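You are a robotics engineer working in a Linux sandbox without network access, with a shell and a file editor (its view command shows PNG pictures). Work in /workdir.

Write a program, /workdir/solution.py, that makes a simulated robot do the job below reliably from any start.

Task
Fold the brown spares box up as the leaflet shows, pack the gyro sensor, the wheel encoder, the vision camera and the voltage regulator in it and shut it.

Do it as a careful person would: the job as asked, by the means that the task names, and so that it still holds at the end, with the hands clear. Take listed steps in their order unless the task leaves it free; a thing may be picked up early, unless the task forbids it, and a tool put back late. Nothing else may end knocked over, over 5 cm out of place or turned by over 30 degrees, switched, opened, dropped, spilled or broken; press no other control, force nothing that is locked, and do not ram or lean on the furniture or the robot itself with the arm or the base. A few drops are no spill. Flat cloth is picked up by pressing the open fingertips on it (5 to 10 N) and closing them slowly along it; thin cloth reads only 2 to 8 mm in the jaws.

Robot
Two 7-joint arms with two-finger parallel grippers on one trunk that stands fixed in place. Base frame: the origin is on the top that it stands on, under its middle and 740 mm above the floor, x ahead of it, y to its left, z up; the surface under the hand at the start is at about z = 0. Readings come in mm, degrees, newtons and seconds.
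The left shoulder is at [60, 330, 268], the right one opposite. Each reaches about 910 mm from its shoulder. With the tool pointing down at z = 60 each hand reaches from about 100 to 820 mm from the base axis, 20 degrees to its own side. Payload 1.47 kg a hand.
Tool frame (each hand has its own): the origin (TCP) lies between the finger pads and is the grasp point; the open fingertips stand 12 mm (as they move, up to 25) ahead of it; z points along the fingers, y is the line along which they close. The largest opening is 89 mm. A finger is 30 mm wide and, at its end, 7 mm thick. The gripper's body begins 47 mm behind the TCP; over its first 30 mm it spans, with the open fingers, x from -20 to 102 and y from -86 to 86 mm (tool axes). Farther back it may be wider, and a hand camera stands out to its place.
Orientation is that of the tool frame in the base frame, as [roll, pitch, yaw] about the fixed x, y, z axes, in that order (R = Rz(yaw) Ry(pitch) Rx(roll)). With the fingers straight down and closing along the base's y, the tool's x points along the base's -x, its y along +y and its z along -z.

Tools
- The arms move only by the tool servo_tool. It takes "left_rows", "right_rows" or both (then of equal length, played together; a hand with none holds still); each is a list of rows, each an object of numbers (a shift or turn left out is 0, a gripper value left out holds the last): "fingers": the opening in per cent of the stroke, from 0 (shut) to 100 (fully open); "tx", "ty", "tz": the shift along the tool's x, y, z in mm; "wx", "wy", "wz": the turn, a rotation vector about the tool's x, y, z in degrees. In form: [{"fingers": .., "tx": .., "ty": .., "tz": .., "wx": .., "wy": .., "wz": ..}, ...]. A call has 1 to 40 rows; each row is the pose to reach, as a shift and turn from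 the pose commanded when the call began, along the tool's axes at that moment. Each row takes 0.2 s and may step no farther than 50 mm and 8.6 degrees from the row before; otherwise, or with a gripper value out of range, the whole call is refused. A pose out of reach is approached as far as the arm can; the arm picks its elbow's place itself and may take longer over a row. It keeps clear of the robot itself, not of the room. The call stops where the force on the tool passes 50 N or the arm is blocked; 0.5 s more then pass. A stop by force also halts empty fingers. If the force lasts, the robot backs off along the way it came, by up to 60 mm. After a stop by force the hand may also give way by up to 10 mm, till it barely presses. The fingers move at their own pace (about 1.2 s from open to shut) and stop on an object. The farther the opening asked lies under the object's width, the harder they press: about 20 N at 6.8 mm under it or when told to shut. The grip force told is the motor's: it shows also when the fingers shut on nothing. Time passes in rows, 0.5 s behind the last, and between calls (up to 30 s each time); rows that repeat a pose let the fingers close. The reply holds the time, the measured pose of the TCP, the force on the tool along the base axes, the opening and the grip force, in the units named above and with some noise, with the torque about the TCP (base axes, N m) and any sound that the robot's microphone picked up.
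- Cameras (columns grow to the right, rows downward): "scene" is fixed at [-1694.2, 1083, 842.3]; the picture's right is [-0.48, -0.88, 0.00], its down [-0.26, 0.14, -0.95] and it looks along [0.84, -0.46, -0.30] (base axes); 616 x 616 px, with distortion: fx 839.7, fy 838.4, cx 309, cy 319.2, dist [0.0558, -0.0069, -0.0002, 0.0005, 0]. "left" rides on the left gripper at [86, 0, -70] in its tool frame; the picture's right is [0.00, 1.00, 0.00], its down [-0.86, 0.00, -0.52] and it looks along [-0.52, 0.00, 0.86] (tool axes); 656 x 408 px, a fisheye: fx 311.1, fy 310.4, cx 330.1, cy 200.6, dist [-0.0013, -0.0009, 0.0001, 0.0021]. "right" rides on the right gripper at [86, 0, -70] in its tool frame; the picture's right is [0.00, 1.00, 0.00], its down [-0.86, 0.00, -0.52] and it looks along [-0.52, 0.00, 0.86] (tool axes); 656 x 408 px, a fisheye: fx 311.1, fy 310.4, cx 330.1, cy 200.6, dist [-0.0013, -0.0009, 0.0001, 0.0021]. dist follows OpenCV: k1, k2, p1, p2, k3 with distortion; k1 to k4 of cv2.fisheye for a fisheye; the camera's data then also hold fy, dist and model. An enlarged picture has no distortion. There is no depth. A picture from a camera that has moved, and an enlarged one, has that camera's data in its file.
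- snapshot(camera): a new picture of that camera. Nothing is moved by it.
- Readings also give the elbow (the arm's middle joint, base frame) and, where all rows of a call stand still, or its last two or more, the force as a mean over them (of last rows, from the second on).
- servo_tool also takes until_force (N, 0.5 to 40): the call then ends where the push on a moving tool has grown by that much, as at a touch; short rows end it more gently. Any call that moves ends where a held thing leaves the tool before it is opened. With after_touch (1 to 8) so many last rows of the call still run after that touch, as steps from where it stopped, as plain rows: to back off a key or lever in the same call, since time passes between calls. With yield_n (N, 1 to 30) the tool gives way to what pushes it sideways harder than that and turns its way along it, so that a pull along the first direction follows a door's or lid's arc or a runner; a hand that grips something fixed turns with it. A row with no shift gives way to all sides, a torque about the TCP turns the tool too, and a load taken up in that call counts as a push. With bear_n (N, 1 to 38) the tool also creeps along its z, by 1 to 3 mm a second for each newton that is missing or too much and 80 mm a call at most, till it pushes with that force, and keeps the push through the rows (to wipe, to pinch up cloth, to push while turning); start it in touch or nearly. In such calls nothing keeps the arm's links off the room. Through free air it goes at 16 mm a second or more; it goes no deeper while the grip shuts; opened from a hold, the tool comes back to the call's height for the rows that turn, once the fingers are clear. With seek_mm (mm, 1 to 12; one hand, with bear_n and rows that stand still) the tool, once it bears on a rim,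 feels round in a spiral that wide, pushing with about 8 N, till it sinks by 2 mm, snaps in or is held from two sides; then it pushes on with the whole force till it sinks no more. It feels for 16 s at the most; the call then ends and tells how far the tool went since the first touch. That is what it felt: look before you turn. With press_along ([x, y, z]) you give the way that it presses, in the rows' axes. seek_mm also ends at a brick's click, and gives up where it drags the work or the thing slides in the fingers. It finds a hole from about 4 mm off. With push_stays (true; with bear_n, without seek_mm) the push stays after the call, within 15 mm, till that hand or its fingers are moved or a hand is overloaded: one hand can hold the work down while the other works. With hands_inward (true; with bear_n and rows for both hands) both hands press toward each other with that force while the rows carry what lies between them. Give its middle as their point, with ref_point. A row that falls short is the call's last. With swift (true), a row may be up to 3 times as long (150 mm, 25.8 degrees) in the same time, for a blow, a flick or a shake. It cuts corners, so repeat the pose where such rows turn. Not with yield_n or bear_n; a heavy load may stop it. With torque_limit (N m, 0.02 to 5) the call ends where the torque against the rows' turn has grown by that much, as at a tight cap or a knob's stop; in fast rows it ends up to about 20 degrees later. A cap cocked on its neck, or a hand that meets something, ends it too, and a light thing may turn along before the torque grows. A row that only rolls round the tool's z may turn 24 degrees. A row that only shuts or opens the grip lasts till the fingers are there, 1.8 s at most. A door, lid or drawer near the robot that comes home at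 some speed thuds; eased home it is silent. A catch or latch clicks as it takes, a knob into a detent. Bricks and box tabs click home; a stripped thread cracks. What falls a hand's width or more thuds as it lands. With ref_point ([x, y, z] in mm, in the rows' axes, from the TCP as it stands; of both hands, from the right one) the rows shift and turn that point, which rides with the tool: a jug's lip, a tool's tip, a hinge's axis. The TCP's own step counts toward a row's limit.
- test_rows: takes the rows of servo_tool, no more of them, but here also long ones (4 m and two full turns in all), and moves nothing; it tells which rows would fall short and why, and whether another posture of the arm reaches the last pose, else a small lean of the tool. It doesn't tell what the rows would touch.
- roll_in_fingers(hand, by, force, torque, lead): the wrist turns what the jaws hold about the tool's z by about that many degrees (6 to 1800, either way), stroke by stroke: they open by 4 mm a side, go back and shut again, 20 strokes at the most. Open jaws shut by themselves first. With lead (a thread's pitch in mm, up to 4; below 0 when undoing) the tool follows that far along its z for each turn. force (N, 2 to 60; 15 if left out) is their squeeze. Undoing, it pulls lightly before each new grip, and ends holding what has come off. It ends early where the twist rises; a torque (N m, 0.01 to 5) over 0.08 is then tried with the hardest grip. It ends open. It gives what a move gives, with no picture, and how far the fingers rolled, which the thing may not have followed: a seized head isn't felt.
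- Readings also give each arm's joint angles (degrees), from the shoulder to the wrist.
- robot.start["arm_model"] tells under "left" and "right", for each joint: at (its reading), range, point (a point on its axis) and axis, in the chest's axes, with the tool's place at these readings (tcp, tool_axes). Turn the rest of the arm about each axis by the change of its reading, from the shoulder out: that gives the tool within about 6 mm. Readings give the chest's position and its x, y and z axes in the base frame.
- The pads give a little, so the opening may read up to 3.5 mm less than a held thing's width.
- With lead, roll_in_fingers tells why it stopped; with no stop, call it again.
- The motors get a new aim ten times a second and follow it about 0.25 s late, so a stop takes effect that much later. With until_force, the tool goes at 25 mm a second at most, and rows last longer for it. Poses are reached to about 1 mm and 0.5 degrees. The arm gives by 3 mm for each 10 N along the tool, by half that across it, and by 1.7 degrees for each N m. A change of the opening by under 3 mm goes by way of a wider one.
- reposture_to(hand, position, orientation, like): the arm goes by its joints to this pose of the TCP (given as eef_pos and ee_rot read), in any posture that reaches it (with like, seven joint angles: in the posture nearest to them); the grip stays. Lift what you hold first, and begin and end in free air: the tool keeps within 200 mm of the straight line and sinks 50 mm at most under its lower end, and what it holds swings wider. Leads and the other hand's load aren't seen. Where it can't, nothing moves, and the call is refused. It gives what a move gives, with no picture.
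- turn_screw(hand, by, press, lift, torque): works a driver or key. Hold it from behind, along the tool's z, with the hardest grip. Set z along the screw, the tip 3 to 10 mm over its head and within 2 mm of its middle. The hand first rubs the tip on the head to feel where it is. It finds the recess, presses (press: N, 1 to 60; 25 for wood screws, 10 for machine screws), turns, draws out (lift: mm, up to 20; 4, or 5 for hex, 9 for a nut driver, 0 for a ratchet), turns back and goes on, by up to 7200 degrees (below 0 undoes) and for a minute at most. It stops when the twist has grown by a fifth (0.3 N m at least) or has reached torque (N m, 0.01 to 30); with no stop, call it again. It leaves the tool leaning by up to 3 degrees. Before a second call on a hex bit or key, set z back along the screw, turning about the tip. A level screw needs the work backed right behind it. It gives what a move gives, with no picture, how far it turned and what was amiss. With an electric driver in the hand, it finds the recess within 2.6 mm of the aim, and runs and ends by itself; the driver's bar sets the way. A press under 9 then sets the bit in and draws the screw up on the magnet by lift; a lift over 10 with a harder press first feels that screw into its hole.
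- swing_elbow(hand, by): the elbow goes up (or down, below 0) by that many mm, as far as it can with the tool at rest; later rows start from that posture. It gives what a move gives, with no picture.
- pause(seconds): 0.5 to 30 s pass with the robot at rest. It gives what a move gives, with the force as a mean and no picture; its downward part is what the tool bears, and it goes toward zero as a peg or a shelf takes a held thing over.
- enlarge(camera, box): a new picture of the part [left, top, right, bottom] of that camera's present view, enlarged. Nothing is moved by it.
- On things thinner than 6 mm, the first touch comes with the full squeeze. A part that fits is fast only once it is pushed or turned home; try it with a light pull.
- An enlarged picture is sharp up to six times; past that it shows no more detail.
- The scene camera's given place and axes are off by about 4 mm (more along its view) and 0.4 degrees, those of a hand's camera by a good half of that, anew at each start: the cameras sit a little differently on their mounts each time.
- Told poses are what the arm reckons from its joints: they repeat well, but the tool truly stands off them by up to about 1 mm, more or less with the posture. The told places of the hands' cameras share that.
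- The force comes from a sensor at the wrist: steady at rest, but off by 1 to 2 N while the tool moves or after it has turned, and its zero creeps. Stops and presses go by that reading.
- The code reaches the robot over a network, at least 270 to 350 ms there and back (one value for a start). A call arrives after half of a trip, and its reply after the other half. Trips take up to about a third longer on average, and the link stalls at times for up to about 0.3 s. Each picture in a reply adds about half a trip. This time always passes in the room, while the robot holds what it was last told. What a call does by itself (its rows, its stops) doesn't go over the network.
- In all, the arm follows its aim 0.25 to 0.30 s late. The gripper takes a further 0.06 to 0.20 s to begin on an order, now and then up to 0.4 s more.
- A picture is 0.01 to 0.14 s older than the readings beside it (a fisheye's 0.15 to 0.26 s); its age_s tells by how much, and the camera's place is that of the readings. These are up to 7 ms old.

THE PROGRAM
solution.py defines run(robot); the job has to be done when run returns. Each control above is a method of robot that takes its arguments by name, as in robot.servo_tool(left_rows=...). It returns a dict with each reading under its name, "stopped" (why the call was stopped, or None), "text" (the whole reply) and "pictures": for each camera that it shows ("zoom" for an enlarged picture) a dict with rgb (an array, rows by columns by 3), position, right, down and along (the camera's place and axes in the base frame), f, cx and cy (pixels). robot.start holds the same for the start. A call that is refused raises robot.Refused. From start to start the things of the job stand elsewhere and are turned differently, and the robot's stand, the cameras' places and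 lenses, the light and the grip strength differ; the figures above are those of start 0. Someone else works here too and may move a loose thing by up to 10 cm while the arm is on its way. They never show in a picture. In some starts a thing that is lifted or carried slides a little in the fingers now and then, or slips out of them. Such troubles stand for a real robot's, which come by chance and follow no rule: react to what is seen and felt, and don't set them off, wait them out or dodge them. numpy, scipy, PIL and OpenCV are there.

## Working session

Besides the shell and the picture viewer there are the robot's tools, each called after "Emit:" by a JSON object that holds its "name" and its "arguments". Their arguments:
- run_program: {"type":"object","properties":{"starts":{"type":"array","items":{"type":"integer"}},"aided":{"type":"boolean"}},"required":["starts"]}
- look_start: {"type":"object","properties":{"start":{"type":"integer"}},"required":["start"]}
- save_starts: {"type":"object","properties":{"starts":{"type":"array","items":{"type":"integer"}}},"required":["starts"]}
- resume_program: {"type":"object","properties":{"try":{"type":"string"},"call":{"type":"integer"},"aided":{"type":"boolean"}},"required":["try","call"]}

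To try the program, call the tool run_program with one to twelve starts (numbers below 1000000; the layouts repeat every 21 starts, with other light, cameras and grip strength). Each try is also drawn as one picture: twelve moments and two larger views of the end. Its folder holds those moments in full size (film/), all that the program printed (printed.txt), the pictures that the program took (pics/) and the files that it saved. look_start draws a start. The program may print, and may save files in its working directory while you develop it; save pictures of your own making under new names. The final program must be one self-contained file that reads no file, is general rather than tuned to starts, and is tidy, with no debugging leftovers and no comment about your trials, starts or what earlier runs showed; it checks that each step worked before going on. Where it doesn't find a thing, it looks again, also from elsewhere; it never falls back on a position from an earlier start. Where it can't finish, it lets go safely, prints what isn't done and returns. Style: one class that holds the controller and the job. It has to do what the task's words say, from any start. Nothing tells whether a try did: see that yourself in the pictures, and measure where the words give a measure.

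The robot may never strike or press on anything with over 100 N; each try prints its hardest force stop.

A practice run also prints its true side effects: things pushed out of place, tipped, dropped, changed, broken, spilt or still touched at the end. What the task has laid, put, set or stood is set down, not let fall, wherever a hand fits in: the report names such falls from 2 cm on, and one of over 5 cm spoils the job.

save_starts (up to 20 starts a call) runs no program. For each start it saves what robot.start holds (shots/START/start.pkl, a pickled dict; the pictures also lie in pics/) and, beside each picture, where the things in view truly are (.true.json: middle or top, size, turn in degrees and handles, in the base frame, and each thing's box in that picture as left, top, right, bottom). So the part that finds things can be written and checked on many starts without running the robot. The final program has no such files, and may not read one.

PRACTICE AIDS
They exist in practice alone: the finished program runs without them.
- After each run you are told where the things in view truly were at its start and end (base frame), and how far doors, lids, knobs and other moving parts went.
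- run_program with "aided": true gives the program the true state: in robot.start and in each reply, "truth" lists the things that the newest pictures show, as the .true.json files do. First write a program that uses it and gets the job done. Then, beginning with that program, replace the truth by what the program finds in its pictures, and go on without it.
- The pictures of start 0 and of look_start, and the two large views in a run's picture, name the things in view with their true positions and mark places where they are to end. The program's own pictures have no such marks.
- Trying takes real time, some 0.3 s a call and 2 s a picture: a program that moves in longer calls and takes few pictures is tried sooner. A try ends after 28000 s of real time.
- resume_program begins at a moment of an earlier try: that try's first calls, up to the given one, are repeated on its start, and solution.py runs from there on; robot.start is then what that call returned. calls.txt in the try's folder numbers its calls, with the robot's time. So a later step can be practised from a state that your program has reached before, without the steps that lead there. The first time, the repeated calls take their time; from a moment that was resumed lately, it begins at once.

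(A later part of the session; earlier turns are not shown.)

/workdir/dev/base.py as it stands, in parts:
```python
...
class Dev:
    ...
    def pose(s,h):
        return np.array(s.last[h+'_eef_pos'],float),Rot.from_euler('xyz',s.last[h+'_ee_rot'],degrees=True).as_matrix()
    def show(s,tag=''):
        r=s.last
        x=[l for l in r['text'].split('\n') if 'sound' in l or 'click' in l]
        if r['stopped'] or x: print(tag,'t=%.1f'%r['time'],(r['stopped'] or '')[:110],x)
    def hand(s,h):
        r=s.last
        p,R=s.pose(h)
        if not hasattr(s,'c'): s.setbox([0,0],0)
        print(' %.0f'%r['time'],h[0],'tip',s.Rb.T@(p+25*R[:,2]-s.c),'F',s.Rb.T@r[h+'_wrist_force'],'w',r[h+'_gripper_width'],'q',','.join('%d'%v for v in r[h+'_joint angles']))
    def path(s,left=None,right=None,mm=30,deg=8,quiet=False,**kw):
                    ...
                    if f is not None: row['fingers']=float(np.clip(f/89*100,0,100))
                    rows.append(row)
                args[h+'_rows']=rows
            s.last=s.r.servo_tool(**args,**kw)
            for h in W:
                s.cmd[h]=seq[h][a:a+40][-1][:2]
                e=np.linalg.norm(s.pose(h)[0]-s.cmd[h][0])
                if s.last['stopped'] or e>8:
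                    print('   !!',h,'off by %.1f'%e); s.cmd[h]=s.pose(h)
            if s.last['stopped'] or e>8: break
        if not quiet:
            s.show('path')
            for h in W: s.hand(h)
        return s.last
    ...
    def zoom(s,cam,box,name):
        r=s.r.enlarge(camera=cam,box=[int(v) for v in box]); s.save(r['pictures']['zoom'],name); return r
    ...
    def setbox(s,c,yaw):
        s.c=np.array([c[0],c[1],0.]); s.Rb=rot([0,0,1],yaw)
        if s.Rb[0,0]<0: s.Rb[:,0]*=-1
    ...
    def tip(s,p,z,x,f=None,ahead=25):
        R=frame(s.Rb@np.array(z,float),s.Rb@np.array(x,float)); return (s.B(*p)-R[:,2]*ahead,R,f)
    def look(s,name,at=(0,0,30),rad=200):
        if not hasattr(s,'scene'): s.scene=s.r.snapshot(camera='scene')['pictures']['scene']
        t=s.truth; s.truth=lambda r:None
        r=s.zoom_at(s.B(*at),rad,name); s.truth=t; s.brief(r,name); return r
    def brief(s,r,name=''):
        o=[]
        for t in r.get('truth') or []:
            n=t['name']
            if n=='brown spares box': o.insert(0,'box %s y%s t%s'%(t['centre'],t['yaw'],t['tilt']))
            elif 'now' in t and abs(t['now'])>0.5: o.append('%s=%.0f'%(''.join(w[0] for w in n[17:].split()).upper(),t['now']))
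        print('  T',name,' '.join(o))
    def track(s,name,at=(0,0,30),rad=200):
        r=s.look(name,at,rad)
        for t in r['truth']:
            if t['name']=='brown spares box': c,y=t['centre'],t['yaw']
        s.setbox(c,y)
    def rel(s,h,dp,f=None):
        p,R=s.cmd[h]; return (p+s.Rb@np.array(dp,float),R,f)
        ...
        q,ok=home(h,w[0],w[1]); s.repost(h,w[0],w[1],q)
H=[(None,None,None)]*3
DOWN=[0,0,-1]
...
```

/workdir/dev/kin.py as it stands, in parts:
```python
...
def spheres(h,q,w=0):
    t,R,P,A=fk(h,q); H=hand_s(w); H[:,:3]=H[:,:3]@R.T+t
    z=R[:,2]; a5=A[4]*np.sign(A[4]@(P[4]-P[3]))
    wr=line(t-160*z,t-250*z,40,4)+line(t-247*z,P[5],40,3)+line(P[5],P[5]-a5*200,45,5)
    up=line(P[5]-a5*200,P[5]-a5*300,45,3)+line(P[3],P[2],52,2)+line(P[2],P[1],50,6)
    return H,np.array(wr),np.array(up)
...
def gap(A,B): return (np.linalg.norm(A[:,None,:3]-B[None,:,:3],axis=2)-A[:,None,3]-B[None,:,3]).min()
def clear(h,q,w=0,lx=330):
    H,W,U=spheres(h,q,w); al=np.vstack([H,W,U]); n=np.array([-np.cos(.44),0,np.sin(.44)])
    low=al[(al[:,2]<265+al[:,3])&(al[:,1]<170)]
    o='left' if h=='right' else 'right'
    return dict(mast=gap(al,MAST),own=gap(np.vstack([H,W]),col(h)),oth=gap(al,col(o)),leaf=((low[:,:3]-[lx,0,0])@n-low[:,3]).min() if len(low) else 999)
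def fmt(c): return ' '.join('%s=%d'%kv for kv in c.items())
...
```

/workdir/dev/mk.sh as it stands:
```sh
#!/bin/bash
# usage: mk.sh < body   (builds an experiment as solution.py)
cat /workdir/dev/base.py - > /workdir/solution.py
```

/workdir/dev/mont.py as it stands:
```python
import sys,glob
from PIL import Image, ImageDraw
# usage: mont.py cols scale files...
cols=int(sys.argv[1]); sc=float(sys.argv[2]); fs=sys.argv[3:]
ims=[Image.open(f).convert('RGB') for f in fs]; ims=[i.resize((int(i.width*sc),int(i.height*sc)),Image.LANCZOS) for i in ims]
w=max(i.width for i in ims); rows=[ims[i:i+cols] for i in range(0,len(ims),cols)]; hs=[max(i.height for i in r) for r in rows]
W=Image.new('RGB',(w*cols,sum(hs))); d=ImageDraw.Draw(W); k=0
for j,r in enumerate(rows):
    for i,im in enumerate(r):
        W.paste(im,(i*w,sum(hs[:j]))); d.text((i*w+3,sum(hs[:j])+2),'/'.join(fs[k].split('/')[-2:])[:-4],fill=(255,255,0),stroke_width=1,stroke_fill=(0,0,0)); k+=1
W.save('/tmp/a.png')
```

Emit:
{"name": "run_program", "arguments": {"starts": [4], "aided": true}}

```text
start 4: the program ran to its end; ended at 50 s after 23 calls; force stops 0; side effects: spares box is still touched; picture: runs/011_start4/film.png
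truly, at the start (base frame, mm): brown spares box middle [109.0, -148.0, 2.0], turned 178.0 degrees; gyro sensor middle [47.0, 162.0, 17.0], turned -100.0 degrees; brown spares box inside top [109.0, -149.0, 3.0], turned 178.0 degrees; wheel encoder middle [119.0, 192.0, 17.0], turned -93.0 degrees; vision camera middle [191.0, 162.0, 18.0], turned -86.0 degrees; voltage regulator middle [263.0, 198.0, 17.0], turned -79.0 degrees; leaflet middle [540.0, -98.0, 133.0], turned -94.0 degrees; brown spares box left front ear middle [227.0, -44.0, 2.0], turned to -0.0 degrees (shut 90.0, open 0.0); brown spares box left side middle [224.0, -151.0, 2.0], turned to 0.0 degrees (shut 90.0, open 0.0)
truly, at the end (base frame, mm): brown spares box middle [109.0, -149.0, 2.0], turned 178.0 degrees; gyro sensor middle [47.0, 162.0, 17.0], turned -100.0 degrees; brown spares box inside top [109.0, -151.0, 3.0], turned 178.0 degrees; wheel encoder middle [119.0, 192.0, 17.0], turned -93.0 degrees; vision camera middle [191.0, 162.0, 18.0], turned -86.0 degrees; voltage regulator middle [263.0, 198.0, 17.0], turned -79.0 degrees; brown spares box left side middle [224.0, -153.0, 2.0], turned to -0.0 degrees (shut 90.0, open 0.0); brown spares box right side middle [-6.0, -145.0, 2.0], turned to 0.0 degrees (shut 90.0, open 0.0); brown spares box left back ear middle [220.0, -257.0, 2.0], turned to 0.0 degrees (shut 90.0, open 0.0); brown spares box front wall middle [112.0, -44.0, 2.0], turned to 0.0 degrees (shut 90.0, open 0.0); brown spares box back wall middle [106.0, -254.0, 2.0], turned to 0.0 degrees (shut 90.0, open 0.0); brown spares box wall top middle [113.0, -17.0, 2.0], turned to -0.0 degrees (shut 90.0, open 0.0); brown spares box right front ear middle [-3.0,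 -38.0, 2.0], turned to 0.0 degrees (shut 90.0, open 0.0); brown spares box left front ear middle [227.0, -45.0, 2.0], turned to 0.0 degrees (shut 90.0, open 0.0); brown spares box right back ear middle [-9.0, -250.0, 2.0], turned to 0.0 degrees (shut 90.0, open 0.0); brown spares box inner wall middle [114.0, 9.0, 2.0], turned to -0.0 degrees (shut 90.0, open 0.0)
truly, parts that move: brown spares box left front ear turns from 90 (shut) to 0 (open) degrees: -0 at the start, -0 to -0 on the way, 0 at the end; brown spares box left side turns from 90 (shut) to 0 (open) degrees: 0 at the start, 0 to 0 on the way, -0 at the end; brown spares box left back ear turns from 90 (shut) to 0 (open) degrees: 0 at the start, 0 to 0 on the way, 0 at the end; brown spares box left lid wing turns from 90 (shut) to 0 (open) degrees: 0 at the start, 0 to 0 on the way, 0 at the end; brown spares box back wall turns from 90 (shut) to 0 (open) degrees: -0 at the start, -0 to -0 on the way, 0 at the end; brown spares box lid turns from 90 (shut) to 0 (open) degrees: 0 at the start, 0 to 0 on the way, 0 at the end; brown spares box inner wall turns from 90 (shut) to 0 (open) degrees: 0 at the start, 0 to 0 on the way, -0 at the end; brown spares box wall top turns from 90 (shut) to 0 (open) degrees: -0 at the start, -0 to -0 on the way, -0 at the end
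 2 r tip [273.9 104.  304.7] F [-0.7 -0.9  0.4] w 88.8 q 12,-29,0,127,0,81,-77
 7 l tip [ 132.8 -252.5  274.5] F [0.2 0.5 0. ] w 88.8 q 48,-36,1,137,0,78,-40
 10 l tip [ 59.7   0.2 187.7] F [ 0.   0.5 -0.3] w 88.8 q 56,5,21,113,-2,61,-12
 10 r tip [274.4 103.8 305. ] F [-0.5 -0.8  0.6] w 0.0 q 12,-29,0,127,0,81,-77
 12 l tip [ 9.1 20.6 -2.3] F [0.2 0.4 0.3] w 88.8 q 65,26,17,120,-13,35,1
   !! left off by 15.6
 14 l tip [ 9.3 20.2 -7.4] F [ 0.2 -0.   0.1] w 88.8 q 65,27,17,120,-13,34,1
 16 l tip [ 9.3 20.2 -7.3] F [-0.1  0.   0. ] w 88.8 q 65,27,17,120,-13,34,1
 18 l tip [10.2 20.1 -7.4] F [-0.1  0.1 -0.2] w 88.8 q 61,23,15,126,-11,31,3
  T a box [109.0, -148.0, 2.0] y178.0 t0
 21 l tip [10.  20.4 -7.6] F [0.1 0.1 0.2] w 88.8 q 60,23,16,125,-12,31,-2
  T b box [109.0, -148.0, 2.0] y178.0 t0
 25 l tip [-30.1  -9.6   9.9] F [0.  0.  0.5] w 0.0 q 71,19,18,128,-21,33,14
   !! left off by 14.5
path t=27.3 stopped in row 7 (left hand): the force on the tool changed by as much as was asked; the commanded pose now li []
 27 l tip [-30.2  -9.8   2.5] F [ 0.1 -0.1  1. ] w 0.0 q 71,20,17,128,-22,32,14
 29 l tip [-30.2  -9.3   2. ] F [-0.3 -5.9 13.8] w 0.0 q 71,20,17,128,-22,32,15
 33 r tip [154.4  20.6   5.7] F [-0.4 -0.7  0.7] w 0.0 q 21,-11,16,167,13,29,-63
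   !! right off by 8.9
path t=35.5 stopped in row 9 (right hand): the force on the tool changed by as much as was asked; the commanded pose now l []
 36 r tip [154.7  20.9  -0.2] F [0.  0.4 0.4] w 0.0 q 21,-9,16,167,13,27,-63
 36 l tip [-30.3  -9.1   2.4] F [ 0.4 -0.6  1.9] w 0.0 q 71,20,17,128,-22,33,14
 37 r tip [154.6  20.8  -0.2] F [0.  0.3 0.3] w 0.0 q 21,-9,16,167,13,27,-63
   !! right off by 2.8
path t=41.5 stopped in row 16 (right hand): the force on the tool changed by as much as was asked; the commanded pose now  []
 42 r tip [140.8  19.8   1.4] F [-1.6 -0.8  3.4] w 0.0 q 23,-12,16,169,15,28,-62
 43 r tip [140.7  19.8   1.5] F [ 0.6 -0.9  2.7] w 0.0 q 23,-12,16,169,15,27,-62
 46 r tip [139.4  21.3   5. ] F [0. 0. 0.] w 0.0 q 23,-13,16,169,15,29,-62
 48 r tip [137.8  21.   12.2] F [0. 0. 0.] w 0.0 q 23,-16,16,169,16,31,-62
  T  box [109.0, -149.0, 2.0] y178.0 t0
  T e box [109.0, -149.0, 2.0] y178.0 t0
```

```bash
cd /workdir/runs/011_start4 && python3 /workdir/dev/mont.py 3 1 c.png d.png e.png; cat calls.txt | tr '\n' ';'
```

```text
1 2.1 s reposture_to;2 6.7 s reposture_to;3 9.7 s servo_tool;4 12.2 s servo_tool;5 14.1 s servo_tool;6 15.7 s servo_tool;7 18.5 s servo_tool;8 18.8 s enlarge;9 21.2 s servo_tool;10 21.5 s enlarge;11 25.1 s servo_tool;12 27.3 s servo_tool;13 29.3 s servo_tool;14 32.9 s servo_tool;15 35.5 s servo_tool;16 37.1 s servo_tool;17 41.5 s servo_tool;18 43.1 s servo_tool;19 43.5 s enlarge;20 45.9 s servo_tool;21 48.2 s servo_tool;22 48.6 s enlarge;23 49.3 s enlarge;
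```

View /tmp/a.png

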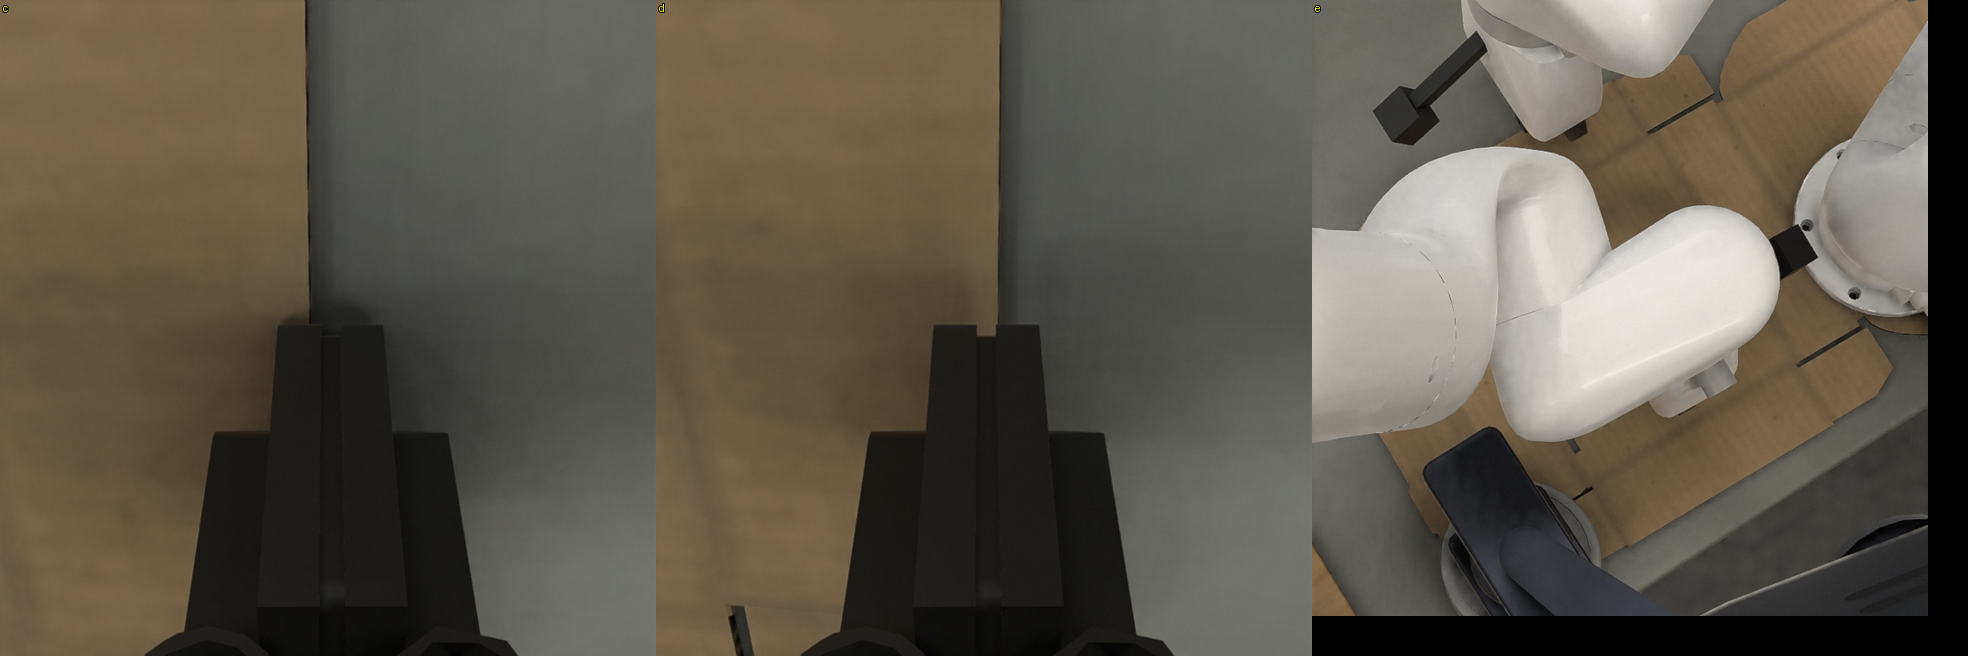

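```bash
cd /workdir
dev/mk.sh <<'EOF'
def run(robot):
    d=Dev(robot); d.setbox([109,-148],178.2)
    xl=[0,1,0]; xr=[0,-1,0]
    extra=lambda r: print([l for l in r['text'].split('\n') if not l.startswith(('left_','right_','chest','time'))])
    extra(d.path(left=[d.rel('left',[0,0,-20])],mm=2,until_force=5))
    d.path(left=[d.tip((45,20,10),DOWN,xl,None,12)])
    extra(d.path(left=[d.rel('left',[0,0,-20])],mm=2,until_force=5))
    extra(d.path(left=H,bear_n=10))
    d.cmd['left']=d.pose('left')
    d.path(left=[d.rel('left',[0,0,-3])]+H,mm=2)
    z=d.cmd['left'][0][2]-12
    d.setbox([150,-120],188)
    d.path(left=[d.tip((45,20,z),DOWN,xl,None,12)],mm=6); d.look('a')
    d.setbox([150,-120],180)
    d.path(left=[d.tip((45,20,z),DOWN,xl,None,12)],mm=6,deg=2); d.track('b')
    d.path(left=[d.rel('left',[0,0,30]),d.tip((-30,-10,25),[0.1,0,-1],xl,0),*H,*H,d.tip((-30,-10,5),[0.1,0,-1],xl,0)])
    extra(d.path(left=H,bear_n=22,push_stays=True))
    zr=[-0.12,0,-1]
    d.path(right=[d.tip((135,20,200),zr,xr,30),d.tip((135,20,8),zr,xr)])
    d.path(right=[d.rel('right',[0,0,-15])],mm=1,until_force=3); d.hand('left')
    d.path(right=[d.rel('right',[0,0,0.3])]+H)
    d.path(right=[d.rel('right',[-18,0,0])],mm=1,until_force=5); d.hand('left')
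    d.path(right=[d.rel('right',[-1,0,0])]+H)
    d.zoom('right',[230,130,430,330],'c')
    d.path(right=[d.rel('right',[-0.3,0,5])]+H,mm=2)
    d.path(right=[d.rel('right',[-1.5,0,7])]+H,mm=2)
    d.brief(d.zoom('right',[230,130,430,330],'d')); d.look('e')
EOF
```

```text
(no output)
```

Emit:
{"name": "resume_program", "arguments": {"try": "011_start4", "call": 4, "aided": true}}

```text
start 4: the program ran to its end; ended at 50 s after 22 calls; force stops 0; side effects: spares box is still touched; picture: runs/012_start4/film.png
truly, at the start (base frame, mm): brown spares box middle [109.0, -148.0, 2.0], turned 178.0 degrees; gyro sensor middle [47.0, 162.0, 17.0], turned -100.0 degrees; brown spares box inside top [109.0, -149.0, 3.0], turned 178.0 degrees; wheel encoder middle [119.0, 192.0, 17.0], turned -93.0 degrees; vision camera middle [191.0, 162.0, 18.0], turned -86.0 degrees; voltage regulator middle [263.0, 198.0, 17.0], turned -79.0 degrees; leaflet middle [540.0, -98.0, 133.0], turned -94.0 degrees; brown spares box left front ear middle [227.0, -44.0, 2.0], turned to -0.0 degrees (shut 90.0, open 0.0); brown spares box left side middle [224.0, -151.0, 2.0], turned to 0.0 degrees (shut 90.0, open 0.0)
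truly, at the end (base frame, mm): brown spares box middle [138.0, -131.0, 2.0], turned 180.0 degrees; gyro sensor middle [47.0, 162.0, 17.0], turned -100.0 degrees; brown spares box inside top [138.0, -132.0, 3.0], turned 180.0 degrees; wheel encoder middle [119.0, 192.0, 17.0], turned -93.0 degrees; vision camera middle [191.0, 162.0, 18.0], turned -86.0 degrees; voltage regulator middle [263.0, 198.0, 17.0], turned -79.0 degrees; brown spares box left side middle [253.0, -131.0, 2.0], turned to 0.1 degrees (shut 90.0, open 0.0); brown spares box back wall middle [138.0, -236.0, 2.0], turned to 0.1 degrees (shut 90.0, open 0.0); brown spares box left back ear middle [253.0, -236.0, 2.0], turned to 0.2 degrees (shut 90.0, open 0.0); brown spares box front wall middle [138.0, -25.0, 2.0], turned to 0.1 degrees (shut 90.0, open 0.0); brown spares box left front ear middle [253.0, -24.0, 2.0], turned to 0.0 degrees (shut 90.0, open 0.0); brown spares box wall top middle [139.0, 2.0, 2.0], turned to -0.0 degrees (shut 90.0, open 0.0); brown spares box right side middle [23.0, -130.0, 2.0], turned to 0.1 degrees (shut 90.0, open 0.0); brown spares box inner wall middle [139.0, 28.0, 2.0], turned to -0.0 degrees (shut 90.0, open 0.0); brown spares box right back ear middle [23.0, -235.0, 2.0], turned to 0.2 degrees (shut 90.0, open 0.0); brown spares box lid middle [137.0, -336.0, 2.0], turned to -0.1 degrees (shut 90.0, open 0.0)
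truly, parts that move: brown spares box left front ear turns from 90 (shut) to 0 (open) degrees: -0 at the start, -0 to -0 on the way, 0 at the end; brown spares box left side turns from 90 (shut) to 0 (open) degrees: 0 at the start, 0 to 0.1 on the way, 0.1 at the end; brown spares box left back ear turns from 90 (shut) to 0 (open) degrees: 0 at the start, 0 to 0.2 on the way, 0.2 at the end; brown spares box left lid wing turns from 90 (shut) to 0 (open) degrees: 0 at the start, 0 to 0 on the way, 0 at the end; brown spares box back wall turns from 90 (shut) to 0 (open) degrees: -0 at the start, -0 to 0.1 on the way, 0.1 at the end; brown spares box lid turns from 90 (shut) to 0 (open) degrees: 0 at the start, -0.1 to 0 on the way, -0.1 at the end; brown spares box inner wall turns from 90 (shut) to 0 (open) degrees: 0 at the start, 0 to 0 on the way, -0 at the end; brown spares box wall top turns from 90 (shut) to 0 (open) degrees: -0 at the start, -0 to -0 on the way, -0 at the end
d as far as the arm can: row 5 (row 5: the arm would meet the robot's body; short by 5.0 mm and 0.0 degrees)", "left joints allow a turn about the tool's z of: [0.0, -210.0]"]
 15 l tip [44.5 20.7 -2.7] F [-0.3 -0.1 -0.3] w 88.8 q 62,27,17,119,-13,35,-2
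   !! left off by 13.0
path t=17.4 stopped in row 7 (left hand): the force on the tool changed by as much as was asked; the commanded pose now li []
 17 l tip [ 45.1  21.1 -10. ] F [ 0.1 -0.4  0.8] w 88.8 q 62,28,16,119,-14,34,-2
["left joints allow a turn about the tool's z of: [200.0, -210.0]", "stopped in row 7 (left hand): the force on the tool changed by as much as was asked; the commanded pose now lies on the row's line, as far along as the tool got"]
 19 l tip [ 45.2  21.4 -10.4] F [-1.5 -4.4 11.9] w 89.2 q 62,28,16,119,-14,33,-2
["left joints allow a turn about the tool's z of: [200.0, -210.0]"]
 21 l tip [ 45.1  21.4 -10.5] F [-1.1 -5.9 16.1] w 89.2 q 62,28,16,119,-14,33,-2
 24 l tip [ 41.1  24.2 -10.7] F [-5.4  2.3 13. ] w 89.6 q 58,24,15,124,-11,31,0
  T a box [137.0, -130.0, 2.0] y180.0 t0
 27 l tip [ 43.6  22.6 -11.4] F [-2.5  0.9 12. ] w 90.4 q 57,25,16,123,-12,31,-6
  T b box [137.0, -130.0, 2.0] y180.0 t0
   !! left off by 87.4
path t=28.8 stopped in row 3 (left hand): the held thing left the tool; the commanded pose is now the measured one []
 29 l tip [52.4  9.2  7.7] F [-3.3  1.   0.7] w 56.4 q 56,22,18,124,-11,34,-7
 30 l tip [57.  10.2  1.9] F [-2.7 -7.5 21.6] w 0.0 q 56,23,17,124,-12,33,-6
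["left joints allow a turn about the tool's z of: [200.0, -220.0]"]
   !! right off by 219.4
path t=32.4 stopped in row 7 (left hand): the arm was blocked (arm near the other arm); the commanded pose is now the meas []
 32 r tip [160.   46.1 224.4] F [-0.4 -0.6  0.6] w 30.0 q 19,-34,9,143,7,76,-65
 36 r tip [160.9  45.9 210.4] F [0.2 0.1 0.1] w 30.0 q 19,-34,9,145,8,73,-65
 36 l tip [57.1 10.6  1.9] F [-2.4 -7.3 21.7] w 0.0 q 56,23,17,124,-12,33,-6
 38 r tip [160.9  46.  210.4] F [-0.  -0.1  0.1] w 30.0 q 19,-34,9,145,8,73,-65
 42 r tip [142.2  46.2 211.1] F [-0.1  0.1  0.1] w 30.0 q 20,-37,10,147,8,75,-64
 42 l tip [57.1 10.7  1.8] F [-2.2 -6.5 21.2] w 0.0 q 56,23,17,124,-12,33,-6
 44 r tip [141.7  46.4 211.2] F [ 0.1 -0.   0. ] w 30.0 q 20,-37,10,147,8,75,-64
 47 r tip [141.6  46.1 215.6] F [-0.  -0.1  0. ] w 30.0 q 20,-38,10,146,8,75,-64
 49 r tip [139.8  46.4 222.9] F [-0.1 -0.1  0. ] w 30.0 q 20,-38,10,145,8,77,-64
  T  box [138.0, -131.0, 2.0] y180.0 t0
  T e box [138.0, -131.0, 2.0] y180.0 t0
```

```bash
cd /workdir/dev; cat >> kin.py <<'EOF'
def both(ql,qr,wl=0,wr=0):
    A=spheres('left',ql,wl);B=spheres('right',qr,wr)
    G=np.array([[gap(a,b) for b in B] for a in A]); i=np.unravel_index(G.argmin(),G.shape)
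    return '%d(%s%s)'%(G.min(),'HWU'[i[0]],'HWU'[i[1]])
EOF
python3 - <<'EOF'
from kin import *
ql=[56,23,17,124,-12,33,-6]
for qr in ([19,-34,9,143,7,76,-65],[20,-37,10,147,8,75,-64],[20,-38,10,145,8,77,-64]): print(both(ql,qr,0,30))
print('ok before',both([71,20,17,128,-22,33,14],[23,-16,16,169,16,31,-62]))
print(fmt(clear('left',[65,27,17,120,-13,34,1],89)),fmt(clear('left',[62,28,16,119,-14,34,-2],89)),fmt(clear('left',[71,20,17,128,-22,33,14],0)))
EOF
grep -n "row 5" ../runs/012_start4/printed.txt | cut -c1-400; cat ../runs/012_start4/calls.txt | tr '\n' ';'; python3 mont.py 4 0.75 ../runs/012_start4/film/0[4-9]*.png ../runs/012_start4/film/1*
```

```text
18(WH)
1(WH)
4(WH)
ok before 76(WW)
mast=91 own=252 oth=30 leaf=131 mast=110 own=255 oth=60 leaf=97 mast=50 own=233 oth=30 leaf=216
3:["left hand out of reach, approached as far as the arm can: row 5 (row 5: the arm would meet the robot's body; short by 5.0 mm and 0.0 degrees)", "left joints allow a turn about the tool's z of: [0.0, -210.0]"]
1 2.1 s reposture_to;2 6.7 s reposture_to;3 9.7 s servo_tool;4 12.2 s servo_tool;5 14.1 s servo_tool;6 15.3 s servo_tool;7 17.4 s servo_tool;8 18.9 s servo_tool;9 20.7 s servo_tool;10 23.6 s servo_tool;11 23.9 s snapshot;12 24.4 s enlarge;13 26.8 s servo_tool;14 27.1 s enlarge;15 28.8 s servo_tool;16 30.3 s servo_tool;17 32.4 s servo_tool;18 36.2 s servo_tool;19 37.8 s servo_tool;20 42.2 s servo_tool;21 43.9 s servo_tool;22 44.2 s enlarge;23 46.7 s servo_tool;24 48.9 s servo_tool;25 49.2 s enlarge;26 50.0 s enlarge;
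```

View /tmp/a.png

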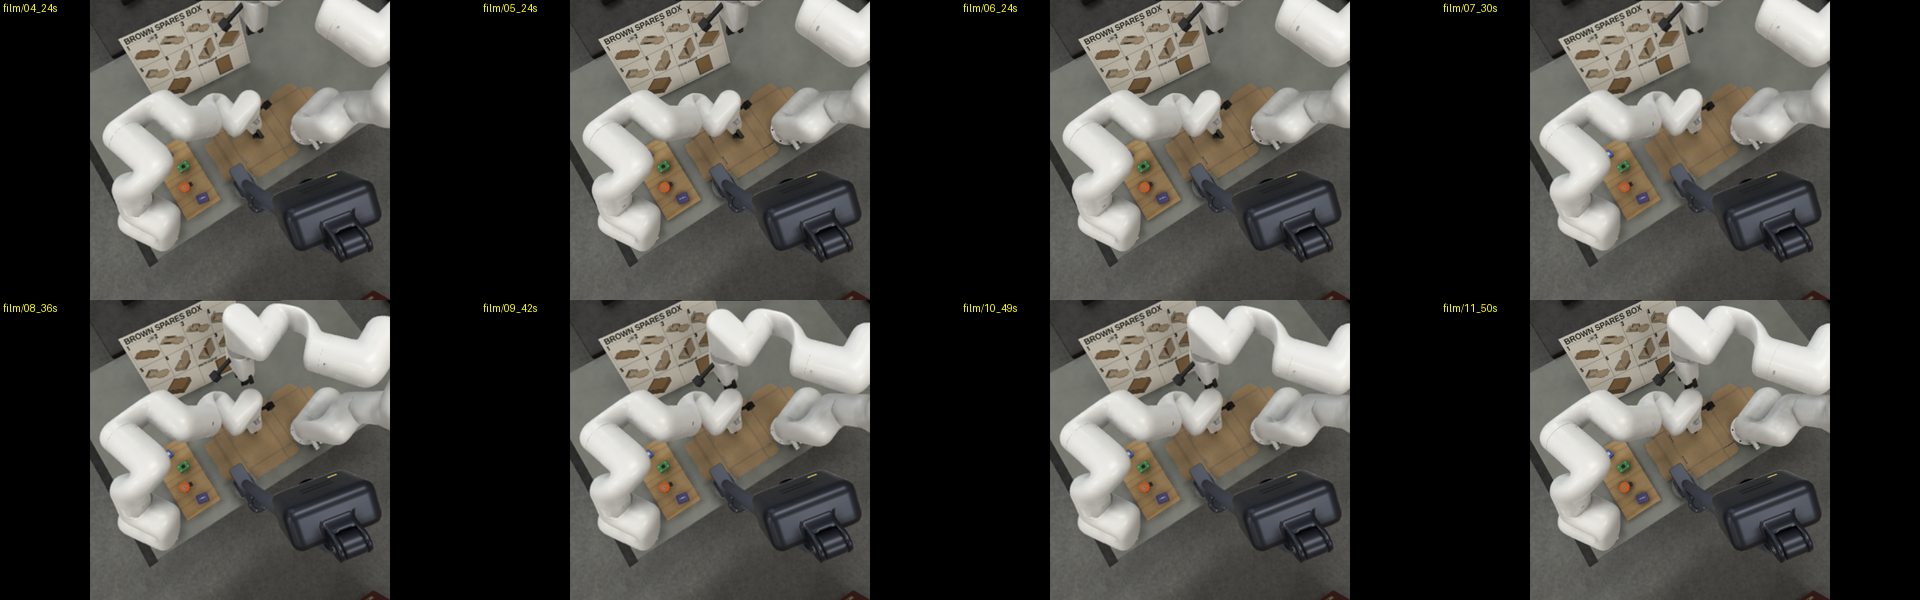

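```bash
cd /workdir
dev/mk.sh <<'EOF'
def run(robot):
    d=Dev(robot); d.setbox([137,-130],180)
    xl=[0,1,0]; xr=[0,-1,0]
    d.path(left=[d.rel('left',[0,0,-2]),d.rel('left',[40,0,-2])],mm=6); d.look('a')
    d.path(left=[d.rel('left',[-27,-10,0])],mm=6); d.track('b')
    d.path(left=[d.rel('left',[0,0,30])],quiet=True)
    d.path(left=[d.tip((-30,-10,25),[0.1,0,-1],xl,0),*H,*H,d.tip((-30,-10,5),[0.1,0,-1],xl,0)])
    d.path(left=H,bear_n=28,push_stays=True)
    zr=[-0.12,0,-1]
    d.path(right=[d.tip((135,20,200),zr,xr,30),d.tip((135,20,8),zr,xr)])
    d.path(right=[d.rel('right',[0,0,-15])],mm=1,until_force=3); d.hand('left')
    d.path(right=[d.rel('right',[0,0,0.3])]+H)
    d.path(right=[d.rel('right',[-18,0,0])],mm=1,until_force=5); d.hand('left')
    d.path(right=[d.rel('right',[-1.5,0,0])]+H)
    d.zoom('right',[230,130,430,330],'c')
    d.path(right=[d.rel('right',[-0.3,0,5])]+H,mm=2)
    d.path(right=[d.rel('right',[-1.5,0,7])]+H,mm=2)
    d.zoom('right',[230,130,430,330],'d'); d.look('e')
EOF
```

```text
(no output)
```

Emit:
{"name": "resume_program", "arguments": {"try": "012_start4", "call": 14, "aided": true}}

```text
start 4: the program ran to its end; ended at 60 s after 18 calls; force stops 0; side effects: spares box is still touched; picture: runs/013_start4/film.png
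truly, at the start (base frame, mm): brown spares box middle [109.0, -148.0, 2.0], turned 178.0 degrees; gyro sensor middle [47.0, 162.0, 17.0], turned -100.0 degrees; brown spares box inside top [109.0, -149.0, 3.0], turned 178.0 degrees; wheel encoder middle [119.0, 192.0, 17.0], turned -93.0 degrees; vision camera middle [191.0, 162.0, 18.0], turned -86.0 degrees; voltage regulator middle [263.0, 198.0, 17.0], turned -79.0 degrees; leaflet middle [540.0, -98.0, 133.0], turned -94.0 degrees; brown spares box left front ear middle [227.0, -44.0, 2.0], turned to -0.0 degrees (shut 90.0, open 0.0); brown spares box left side middle [224.0, -151.0, 2.0], turned to 0.0 degrees (shut 90.0, open 0.0)
truly, at the end (base frame, mm): brown spares box middle [153.0, -126.0, 2.0], turned -180.0 degrees; gyro sensor middle [47.0, 162.0, 17.0], turned -100.0 degrees; brown spares box inside top [153.0, -127.0, 3.0], turned -180.0 degrees; wheel encoder middle [119.0, 192.0, 17.0], turned -93.0 degrees; vision camera middle [191.0, 162.0, 18.0], turned -86.0 degrees; voltage regulator middle [263.0, 198.0, 17.0], turned -79.0 degrees; brown spares box left side middle [268.0, -125.0, 2.0], turned to 0.0 degrees (shut 90.0, open 0.0); brown spares box right side middle [38.0, -126.0, 2.0], turned to 0.2 degrees (shut 90.0, open 0.0); brown spares box left back ear middle [268.0, -230.0, 2.0], turned to 0.4 degrees (shut 90.0, open 0.0); brown spares box front wall middle [153.0, -20.0, 2.0], turned to 0.1 degrees (shut 90.0, open 0.0); brown spares box back wall middle [153.0, -231.0, 2.0], turned to 0.1 degrees (shut 90.0, open 0.0); brown spares box wall top middle [152.0, 7.0, 2.0], turned to -0.0 degrees (shut 90.0, open 0.0); brown spares box right front ear middle [37.0, -19.0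, 2.0], turned to 0.0 degrees (shut 90.0, open 0.0); brown spares box left front ear middle [268.0, -18.0, 2.0], turned to 0.0 degrees (shut 90.0, open 0.0); brown spares box right back ear middle [38.0, -231.0, 2.0], turned to 0.2 degrees (shut 90.0, open 0.0); brown spares box inner wall middle [152.0, 33.0, 2.0], turned to -0.0 degrees (shut 90.0, open 0.0)
truly, parts that move: brown spares box left front ear turns from 90 (shut) to 0 (open) degrees: -0 at the start, -0 to 0.1 on the way, 0 at the end; brown spares box left side turns from 90 (shut) to 0 (open) degrees: 0 at the start, 0 to 5.8 on the way, 0 at the end; brown spares box left back ear turns from 90 (shut) to 0 (open) degrees: 0 at the start, 0 to 0.4 on the way, 0.4 at the end; brown spares box left lid wing turns from 90 (shut) to 0 (open) degrees: 0 at the start, 0 to 0 on the way, 0 at the end; brown spares box back wall turns from 90 (shut) to 0 (open) degrees: -0 at the start, -0 to 0.1 on the way, 0.1 at the end; brown spares box lid turns from 90 (shut) to 0 (open) degrees: 0 at the start, 0 to 0 on the way, -0 at the end; brown spares box inner wall turns from 90 (shut) to 0 (open) degrees: 0 at the start, 0 to 0 on the way, -0 at the end; brown spares box wall top turns from 90 (shut) to 0 (open) degrees: -0 at the start, -0 to -0 on the way, -0 at the end
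 30 l tip [ 92.8  13.9 -11.5] F [-7.4 -1.  16.9] w 90.4 q 53,27,16,120,-11,33,-12
  T a box [165.0, -131.0, 2.0] y179.0 t0
 33 l tip [ 76.9   4.5 -11.3] F [ 4.7  1.7 12.7] w 90.0 q 56,25,15,124,-14,30,-7
  T b box [155.0, -125.0, 2.0] y180.0 t0
   !! left off by 18.4
 38 l tip [-31.1 -10.8   4.4] F [0.  0.  0.2] w 0.0 q 65,17,17,133,-20,30,10
 39 l tip [-30.6  -9.4   1.9] F [ -3.  -10.   28.2] w 0.0 q 65,17,17,133,-21,30,10
 42 r tip [134.   19.6   8.2] F [-0.4 -0.6  0.7] w 30.0 q 21,-4,16,159,10,30,-62
   !! right off by 9.2
path t=45.2 stopped in row 9 (right hand): the force on the tool changed by as much as was asked; the commanded pose now l []
 45 r tip [135.3  20.4   2.2] F [-0.4  0.1  0.7] w 30.0 q 21,-2,16,159,10,29,-61
 45 l tip [-30.5  -9.    1.9] F [-2.7 -9.6 28. ] w 0.0 q 65,17,17,133,-21,30,10
 47 r tip [135.3  20.3   2.2] F [-0.4  0.2  0.7] w 30.0 q 21,-2,16,159,10,29,-61
   !! right off by 3.5
path t=51.5 stopped in row 18 (right hand): the force on the tool changed by as much as was asked; the commanded pose now  []
 52 r tip [120.6  19.9   3.5] F [ 2.3  0.1 -0.3] w 30.4 q 22,-5,17,161,11,29,-61
 52 l tip [-30.5  -8.6   1.7] F [-2.6 -8.7 27.5] w 0.0 q 65,18,17,133,-21,30,10
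 53 r tip [120.6  20.2   2.9] F [ 3.3  0.2 -0.4] w 30.4 q 22,-5,17,161,11,28,-61
 56 r tip [120.   20.2   7.1] F [ 3.7 -0.  -1.4] w 30.8 q 22,-6,17,161,12,29,-61
 58 r tip [116.9  20.   14.4] F [-0.1 -0.1 -0.1] w 30.0 q 22,-8,17,161,12,32,-61
  T e box [153.0, -126.0, 2.0] y-180.0 t0
```

```bash
cd /workdir && tail -9 runs/013_start4/calls.txt | tr '\n' ';'; dev/mk.sh <<'EOF'
def run(robot):
    d=Dev(robot); d.setbox([153.5,-126],180)
    xl=[0,1,0]; xr=[0,-1,0]; zr=[-0.12,0,-1]
    d.path(right=[d.rel('right',[-2,0,-0.7])]+H)
    d.path(right=[d.rel('right',[-2,0,0])]+H)
    p0,R=d.cmd['right']
    def arc(a,r=46.5):
        t=np.radians(a); return (p0+d.Rb@[r*(np.cos(t)-1),0,r*np.sin(t)],R,None)
    for a in (10,25,50,75):
        d.path(right=[arc(a-8),arc(a)]+H,mm=3); d.look('a%d'%a)
    d.zoom('right',[180,30,480,330],'c')
    def pad(a,r,f=30,z=zr):
        t=np.radians(a); w=d.tip((91.5+r*np.cos(t)+1.5*np.sin(t),20,1.5+r*np.sin(t)-1.5*np.cos(t)),z,xr,f,24)
        y=w[1][:,1]; y=y*np.sign(y@d.Rb[:,0]); return (w[0]-y*f/2,w[1],f)
    d.path(right=[pad(80,45),pad(82,36)]+H,mm=3); d.look('b')
    for a in (110,140,160,172):
        d.path(right=[pad(a-15,36,30,[-.2,0,-1]),pad(a,36,30,[-.2,0,-1])]+H,mm=3); d.look('c%d'%a)
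    d.zoom('right',[180,30,480,330],'d'); d.hand('left')
    d.path(right=[pad(a,36,30,[-.2,0,-1]) for a in range(160,60,-15)]+H,mm=6); d.look('e')
    d.zoom('right',[180,30,480,330],'f')
EOF
```

```text
24 45.2 s servo_tool;25 46.8 s servo_tool;26 51.5 s servo_tool;27 53.1 s servo_tool;28 53.4 s enlarge;29 55.8 s servo_tool;30 58.1 s servo_tool;31 58.4 s enlarge;32 59.3 s enlarge;
```

Emit:
{"name": "resume_program", "arguments": {"try": "013_start4", "call": 27, "aided": true}}

```text
start 4: the program ran to its end; ended at 95 s after 26 calls; force stops 0; side effects: spares box is still touched; picture: runs/014_start4/film.png
truly, at the start (base frame, mm): brown spares box middle [109.0, -148.0, 2.0], turned 178.0 degrees; gyro sensor middle [47.0, 162.0, 17.0], turned -100.0 degrees; brown spares box inside top [109.0, -149.0, 3.0], turned 178.0 degrees; wheel encoder middle [119.0, 192.0, 17.0], turned -93.0 degrees; vision camera middle [191.0, 162.0, 18.0], turned -86.0 degrees; voltage regulator middle [263.0, 198.0, 17.0], turned -79.0 degrees; leaflet middle [540.0, -98.0, 133.0], turned -94.0 degrees; brown spares box left front ear middle [227.0, -44.0, 2.0], turned to -0.0 degrees (shut 90.0, open 0.0); brown spares box left side middle [224.0, -151.0, 2.0], turned to 0.0 degrees (shut 90.0, open 0.0)
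truly, at the end (base frame, mm): brown spares box middle [153.0, -126.0, 2.0], turned -180.0 degrees; gyro sensor middle [47.0, 162.0, 17.0], turned -100.0 degrees; brown spares box inside top [153.0, -128.0, 3.0], turned -180.0 degrees; wheel encoder middle [119.0, 192.0, 17.0], turned -93.0 degrees; vision camera middle [191.0, 162.0, 18.0], turned -86.0 degrees; voltage regulator middle [263.0, 198.0, 17.0], turned -79.0 degrees; brown spares box left side middle [268.0, -126.0, 5.0], turned to 7.7 degrees (shut 90.0, open 0.0); brown spares box right side middle [37.0, -127.0, 2.0], turned to 0.2 degrees (shut 90.0, open 0.0); brown spares box left back ear middle [268.0, -231.0, 5.0], turned to 0.4 degrees (shut 90.0, open 0.0); brown spares box front wall middle [152.0, -21.0, 2.0], turned to 0.1 degrees (shut 90.0, open 0.0); brown spares box back wall middle [153.0, -232.0, 2.0], turned to 0.1 degrees (shut 90.0, open 0.0); brown spares box wall top middle [152.0, 6.0, 2.0], turned to -0.0 degrees (shut 90.0, open 0.0); brown spares box right front ear middle [37.0, -20.0, 2.0], turned to 0.0 degrees (shut 90.0, open 0.0); brown spares box left front ear middle [267.0, -18.0, 5.0], turned to 0.0 degrees (shut 90.0, open 0.0); brown spares box right back ear middle [38.0, -232.0, 2.0], turned to 0.2 degrees (shut 90.0, open 0.0); brown spares box inner wall middle [152.0, 32.0, 2.0], turned to -0.0 degrees (shut 90.0, open 0.0)
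truly, parts that move: brown spares box left front ear turns from 90 (shut) to 0 (open) degrees: -0 at the start, -0 to 0.1 on the way, 0 at the end; brown spares box left side turns from 90 (shut) to 0 (open) degrees: 0 at the start, 0 to 24.9 on the way, 7.7 at the end; brown spares box back wall turns from 90 (shut) to 0 (open) degrees: 0 at the start, 0 to 0.1 on the way, 0.1 at the end; brown spares box left back ear turns from 90 (shut) to 0 (open) degrees: 0.2 at the start, 0.2 to 0.4 on the way, 0.4 at the end; brown spares box front wall turns from 90 (shut) to 0 (open) degrees: 0.1 at the start, 0.1 to 0.2 on the way, 0.1 at the end; brown spares box wall top turns from 90 (shut) to 0 (open) degrees: -0 at the start, -0 to -0 on the way, -0 at the end; brown spares box right side turns from 90 (shut) to 0 (open) degrees: 0.1 at the start, 0.1 to 0.2 on the way, 0.2 at the end; brown spares box inner wall turns from 90 (shut) to 0 (open) degrees: -0 at the start, -0 to -0 on the way, -0 at the end
 55 r tip [121.3  19.    2.6] F [ 6.7  2.1 -0.3] w 31.2 q 22,-5,17,162,11,28,-61
 56 r tip [120.9  18.9   3.2] F [ 9.4  2.7 -0.5] w 31.6 q 22,-5,17,162,12,28,-61
 59 r tip [119.9  19.   10.9] F [ 9.7  4.  -1.6] w 31.6 q 22,-7,17,162,12,30,-61
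  T a10 box [153.0, -125.0, 2.0] y-180.0 t0 LS=10
 62 r tip [116.1  18.8  22.7] F [ 8.8  3.2 -0.8] w 31.6 q 23,-11,17,162,13,33,-61
  T a25 box [153.0, -126.0, 2.0] y-180.0 t0 LS=25
 66 r tip [100.1  19.   37.2] F [-0.  -0.1 -0.2] w 30.0 q 25,-16,17,163,15,38,-61
  T a50 box [153.0, -126.0, 2.0] y-180.0 t0 LS=8
 70 r tip [82.2 19.3 47.1] F [ 0.   0.  -0.2] w 30.0 q 27,-22,18,165,17,41,-60
  T a75 box [153.0, -126.0, 2.0] y-180.0 t0 LS=8
 74 r tip [81.6 20.3 37.5] F [-0.1 -0.1 -0.2] w 30.0 q 27,-19,18,166,17,39,-60
  T b box [153.0, -126.0, 2.0] y-180.0 t0 LS=8
 78 r tip [64.2 20.7 38. ] F [-0.1  0.1 -0.2] w 30.0 q 28,-19,16,165,19,43,-61
  T c110 box [153.0, -126.0, 2.0] y-180.0 t0 LS=8
 82 r tip [48.6 20.9 28.5] F [4.1 6.1 2.7] w 30.0 q 30,-19,17,167,22,41,-62
  T c140 box [153.0, -126.0, 2.0] y-180.0 t0 LS=8
 85 r tip [41.2 20.9 17.8] F [3.7 9.  3.8] w 30.0 q 31,-17,17,169,24,38,-63
  T c160 box [153.0, -126.0, 2.0] y-180.0 t0 LS=8
 88 r tip [40.3 20.5 11.6] F [5.9 8.7 4.5] w 30.0 q 31,-16,17,169,24,36,-64
  T c172 box [152.0, -126.0, 2.0] y-180.0 t0 LS=8
 88 l tip [-29.2  -8.6   2.1] F [ -4.3 -10.2  28.2] w 0.0 q 66,17,16,133,-23,29,12
 94 r tip [88.8 20.2 36.3] F [-0.2  0.  -0.2] w 30.0 q 25,-14,15,162,16,42,-63
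  T e box [153.0, -126.0, 2.0] y-180.0 t0 LS=8
```

```bash
cd /workdir
cd dev; python3 - <<'EOF'
from kin import *
print(both([65,17,17,133,-21,30,10],[30,-19,17,167,22,41,-62],0,30),both([65,17,17,133,-21,30,10],[28,-19,16,165,19,43,-61],0,30))
s=open('base.py').read()
s=s.replace("H=[(None,None,None)]*3","""    def hold(s,h,p,z,x,n=28):
        p=np.array(p,float)
        s.path(**{h:[s.tip(p+[0,0,70],z,x,0),s.tip(p+[0,0,3],z,x,0)]},quiet=True)
        s.path(**{h:H},bear_n=n,push_stays=True); s.cmd[h]=s.pose(h)
    def pad(s,p,z,x,f,out):
        w=s.tip(p,z,x,f,ahead(f)); y=w[1][:,1]; y=y*np.sign(y@(s.Rb@out)); return (w[0]-y*f/2,w[1],f)
    def flap(s,h,hinge,out,L,x,top=172,dbg=True):
        hinge=np.array(hinge,float); out=np.array(out,float); up=np.array([0,0,1.])
        P=lambda w,**k: s.path(**{h:w},**k)
        zt=lambda t: -out*np.sin(np.radians(t))-up*np.cos(np.radians(t))
        W=lambda r,z,t,f=30: s.pad(hinge+out*r+up*z,zt(t),x,f,out)
        P([W(L+7,70,7),W(L+7,5,7)],quiet=True)
        P([s.rel(h,[0,0,-10])],mm=1,until_force=3,quiet=True)
        P([s.rel(h,-out*16)],mm=1,until_force=4)
        p0,R=s.cmd[h]
        def arc(a,pre):
            t=np.radians(a); return (p0+s.Rb@(out*(L*(np.cos(t)-1)-pre)+up*(L*np.sin(t)-1)),R,None)
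        P([arc(0,3),arc(0,6),arc(0,6)]+[arc(a,6) for a in (4,10,16,22,28,28)],mm=8)
        if dbg: s.look('s1')
        P([W(L+5,22,15),W(L+5,2,15),W(L+5,2,15)],mm=8,quiet=True)
        if dbg: s.look('s2')
        ws=[W(L-3,2,15),W(L-8,2,15),W(L-8,2,15)]
        for a in range(14,81,6):
            t=np.radians(a); ws.append(W(L*np.cos(t)-8+4*a/80,L*np.sin(t)-4-5*a/80,15,30 if a<60 else 14))
        P(ws,mm=8)
        if dbg: s.look('s3')
        r=L-9
        def over(a):
            t=np.radians(a); return W(r*np.cos(t)+1.5*np.sin(t),1.5+r*np.sin(t)-1.5*np.cos(t),15,14)
        for a0,a1 in ((90,120),(126,150),(156,top)):
            P([over(a) for a in np.linspace(a0,a1,6)]+H,mm=8)
            if dbg: s.look('s%d'%a1)
        P([over(a) for a in np.linspace(top,60,10)]+[W(30,70,15,14)],mm=12,quiet=True)
def ahead(w): return -29.26+np.sqrt(55**2-(w/2-9)**2)
H=[(None,None,None)]*3""")
s=s.replace("if r['stopped'] or x: print(tag,'t=%.1f'%r['time'],(r['stopped'] or '')[:110],x)","if (r['stopped'] and 'as was asked' not in r['stopped']) or x: print(tag,'t=%.1f'%r['time'],(r['stopped'] or '')[:110],x)")
s=s.replace("if 'sound' in l or 'click' in l]","if not l.startswith(('left_','right_','chest','time','stopped','left joints','right joints'))]")
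s=s.replace("print('   !!',h,'off by %.1f'%e); s.cmd","(s.last['stopped'] or print('   !!',h,'off by %.1f'%e)); s.cmd").replace("e>8","e>14")
open('base.py','w').write(s)
EOF
cd ..; dev/mk.sh <<'EOF'
def run(robot):
    d=Dev(robot); d.setbox([155,-125],180)
    xl=[0,1,0]; xr=[0,-1,0]
    d.hold('left',(-55,-15,3),[0.2,0,-1],xl)
    d.path(right=[d.tip((135,20,200),[-.12,0,-1],xr,30)],quiet=True)
    d.flap('right',(91.5,20,0),(1,0,0),46.5,xr,180)
    d.track('e'); d.hand('left')
    d.zoom('right',[180,30,480,330],'f')
EOF
sed -n 15,23p runs/013_start4/calls.txt | tr '\n' ';'
```

```text
-8(HH) 6(HH)
15 29.7 s servo_tool;16 30.1 s snapshot;17 30.5 s enlarge;18 32.8 s servo_tool;19 33.1 s enlarge;20 34.7 s servo_tool;21 37.6 s servo_tool;22 39.0 s servo_tool;23 42.5 s servo_tool;
```

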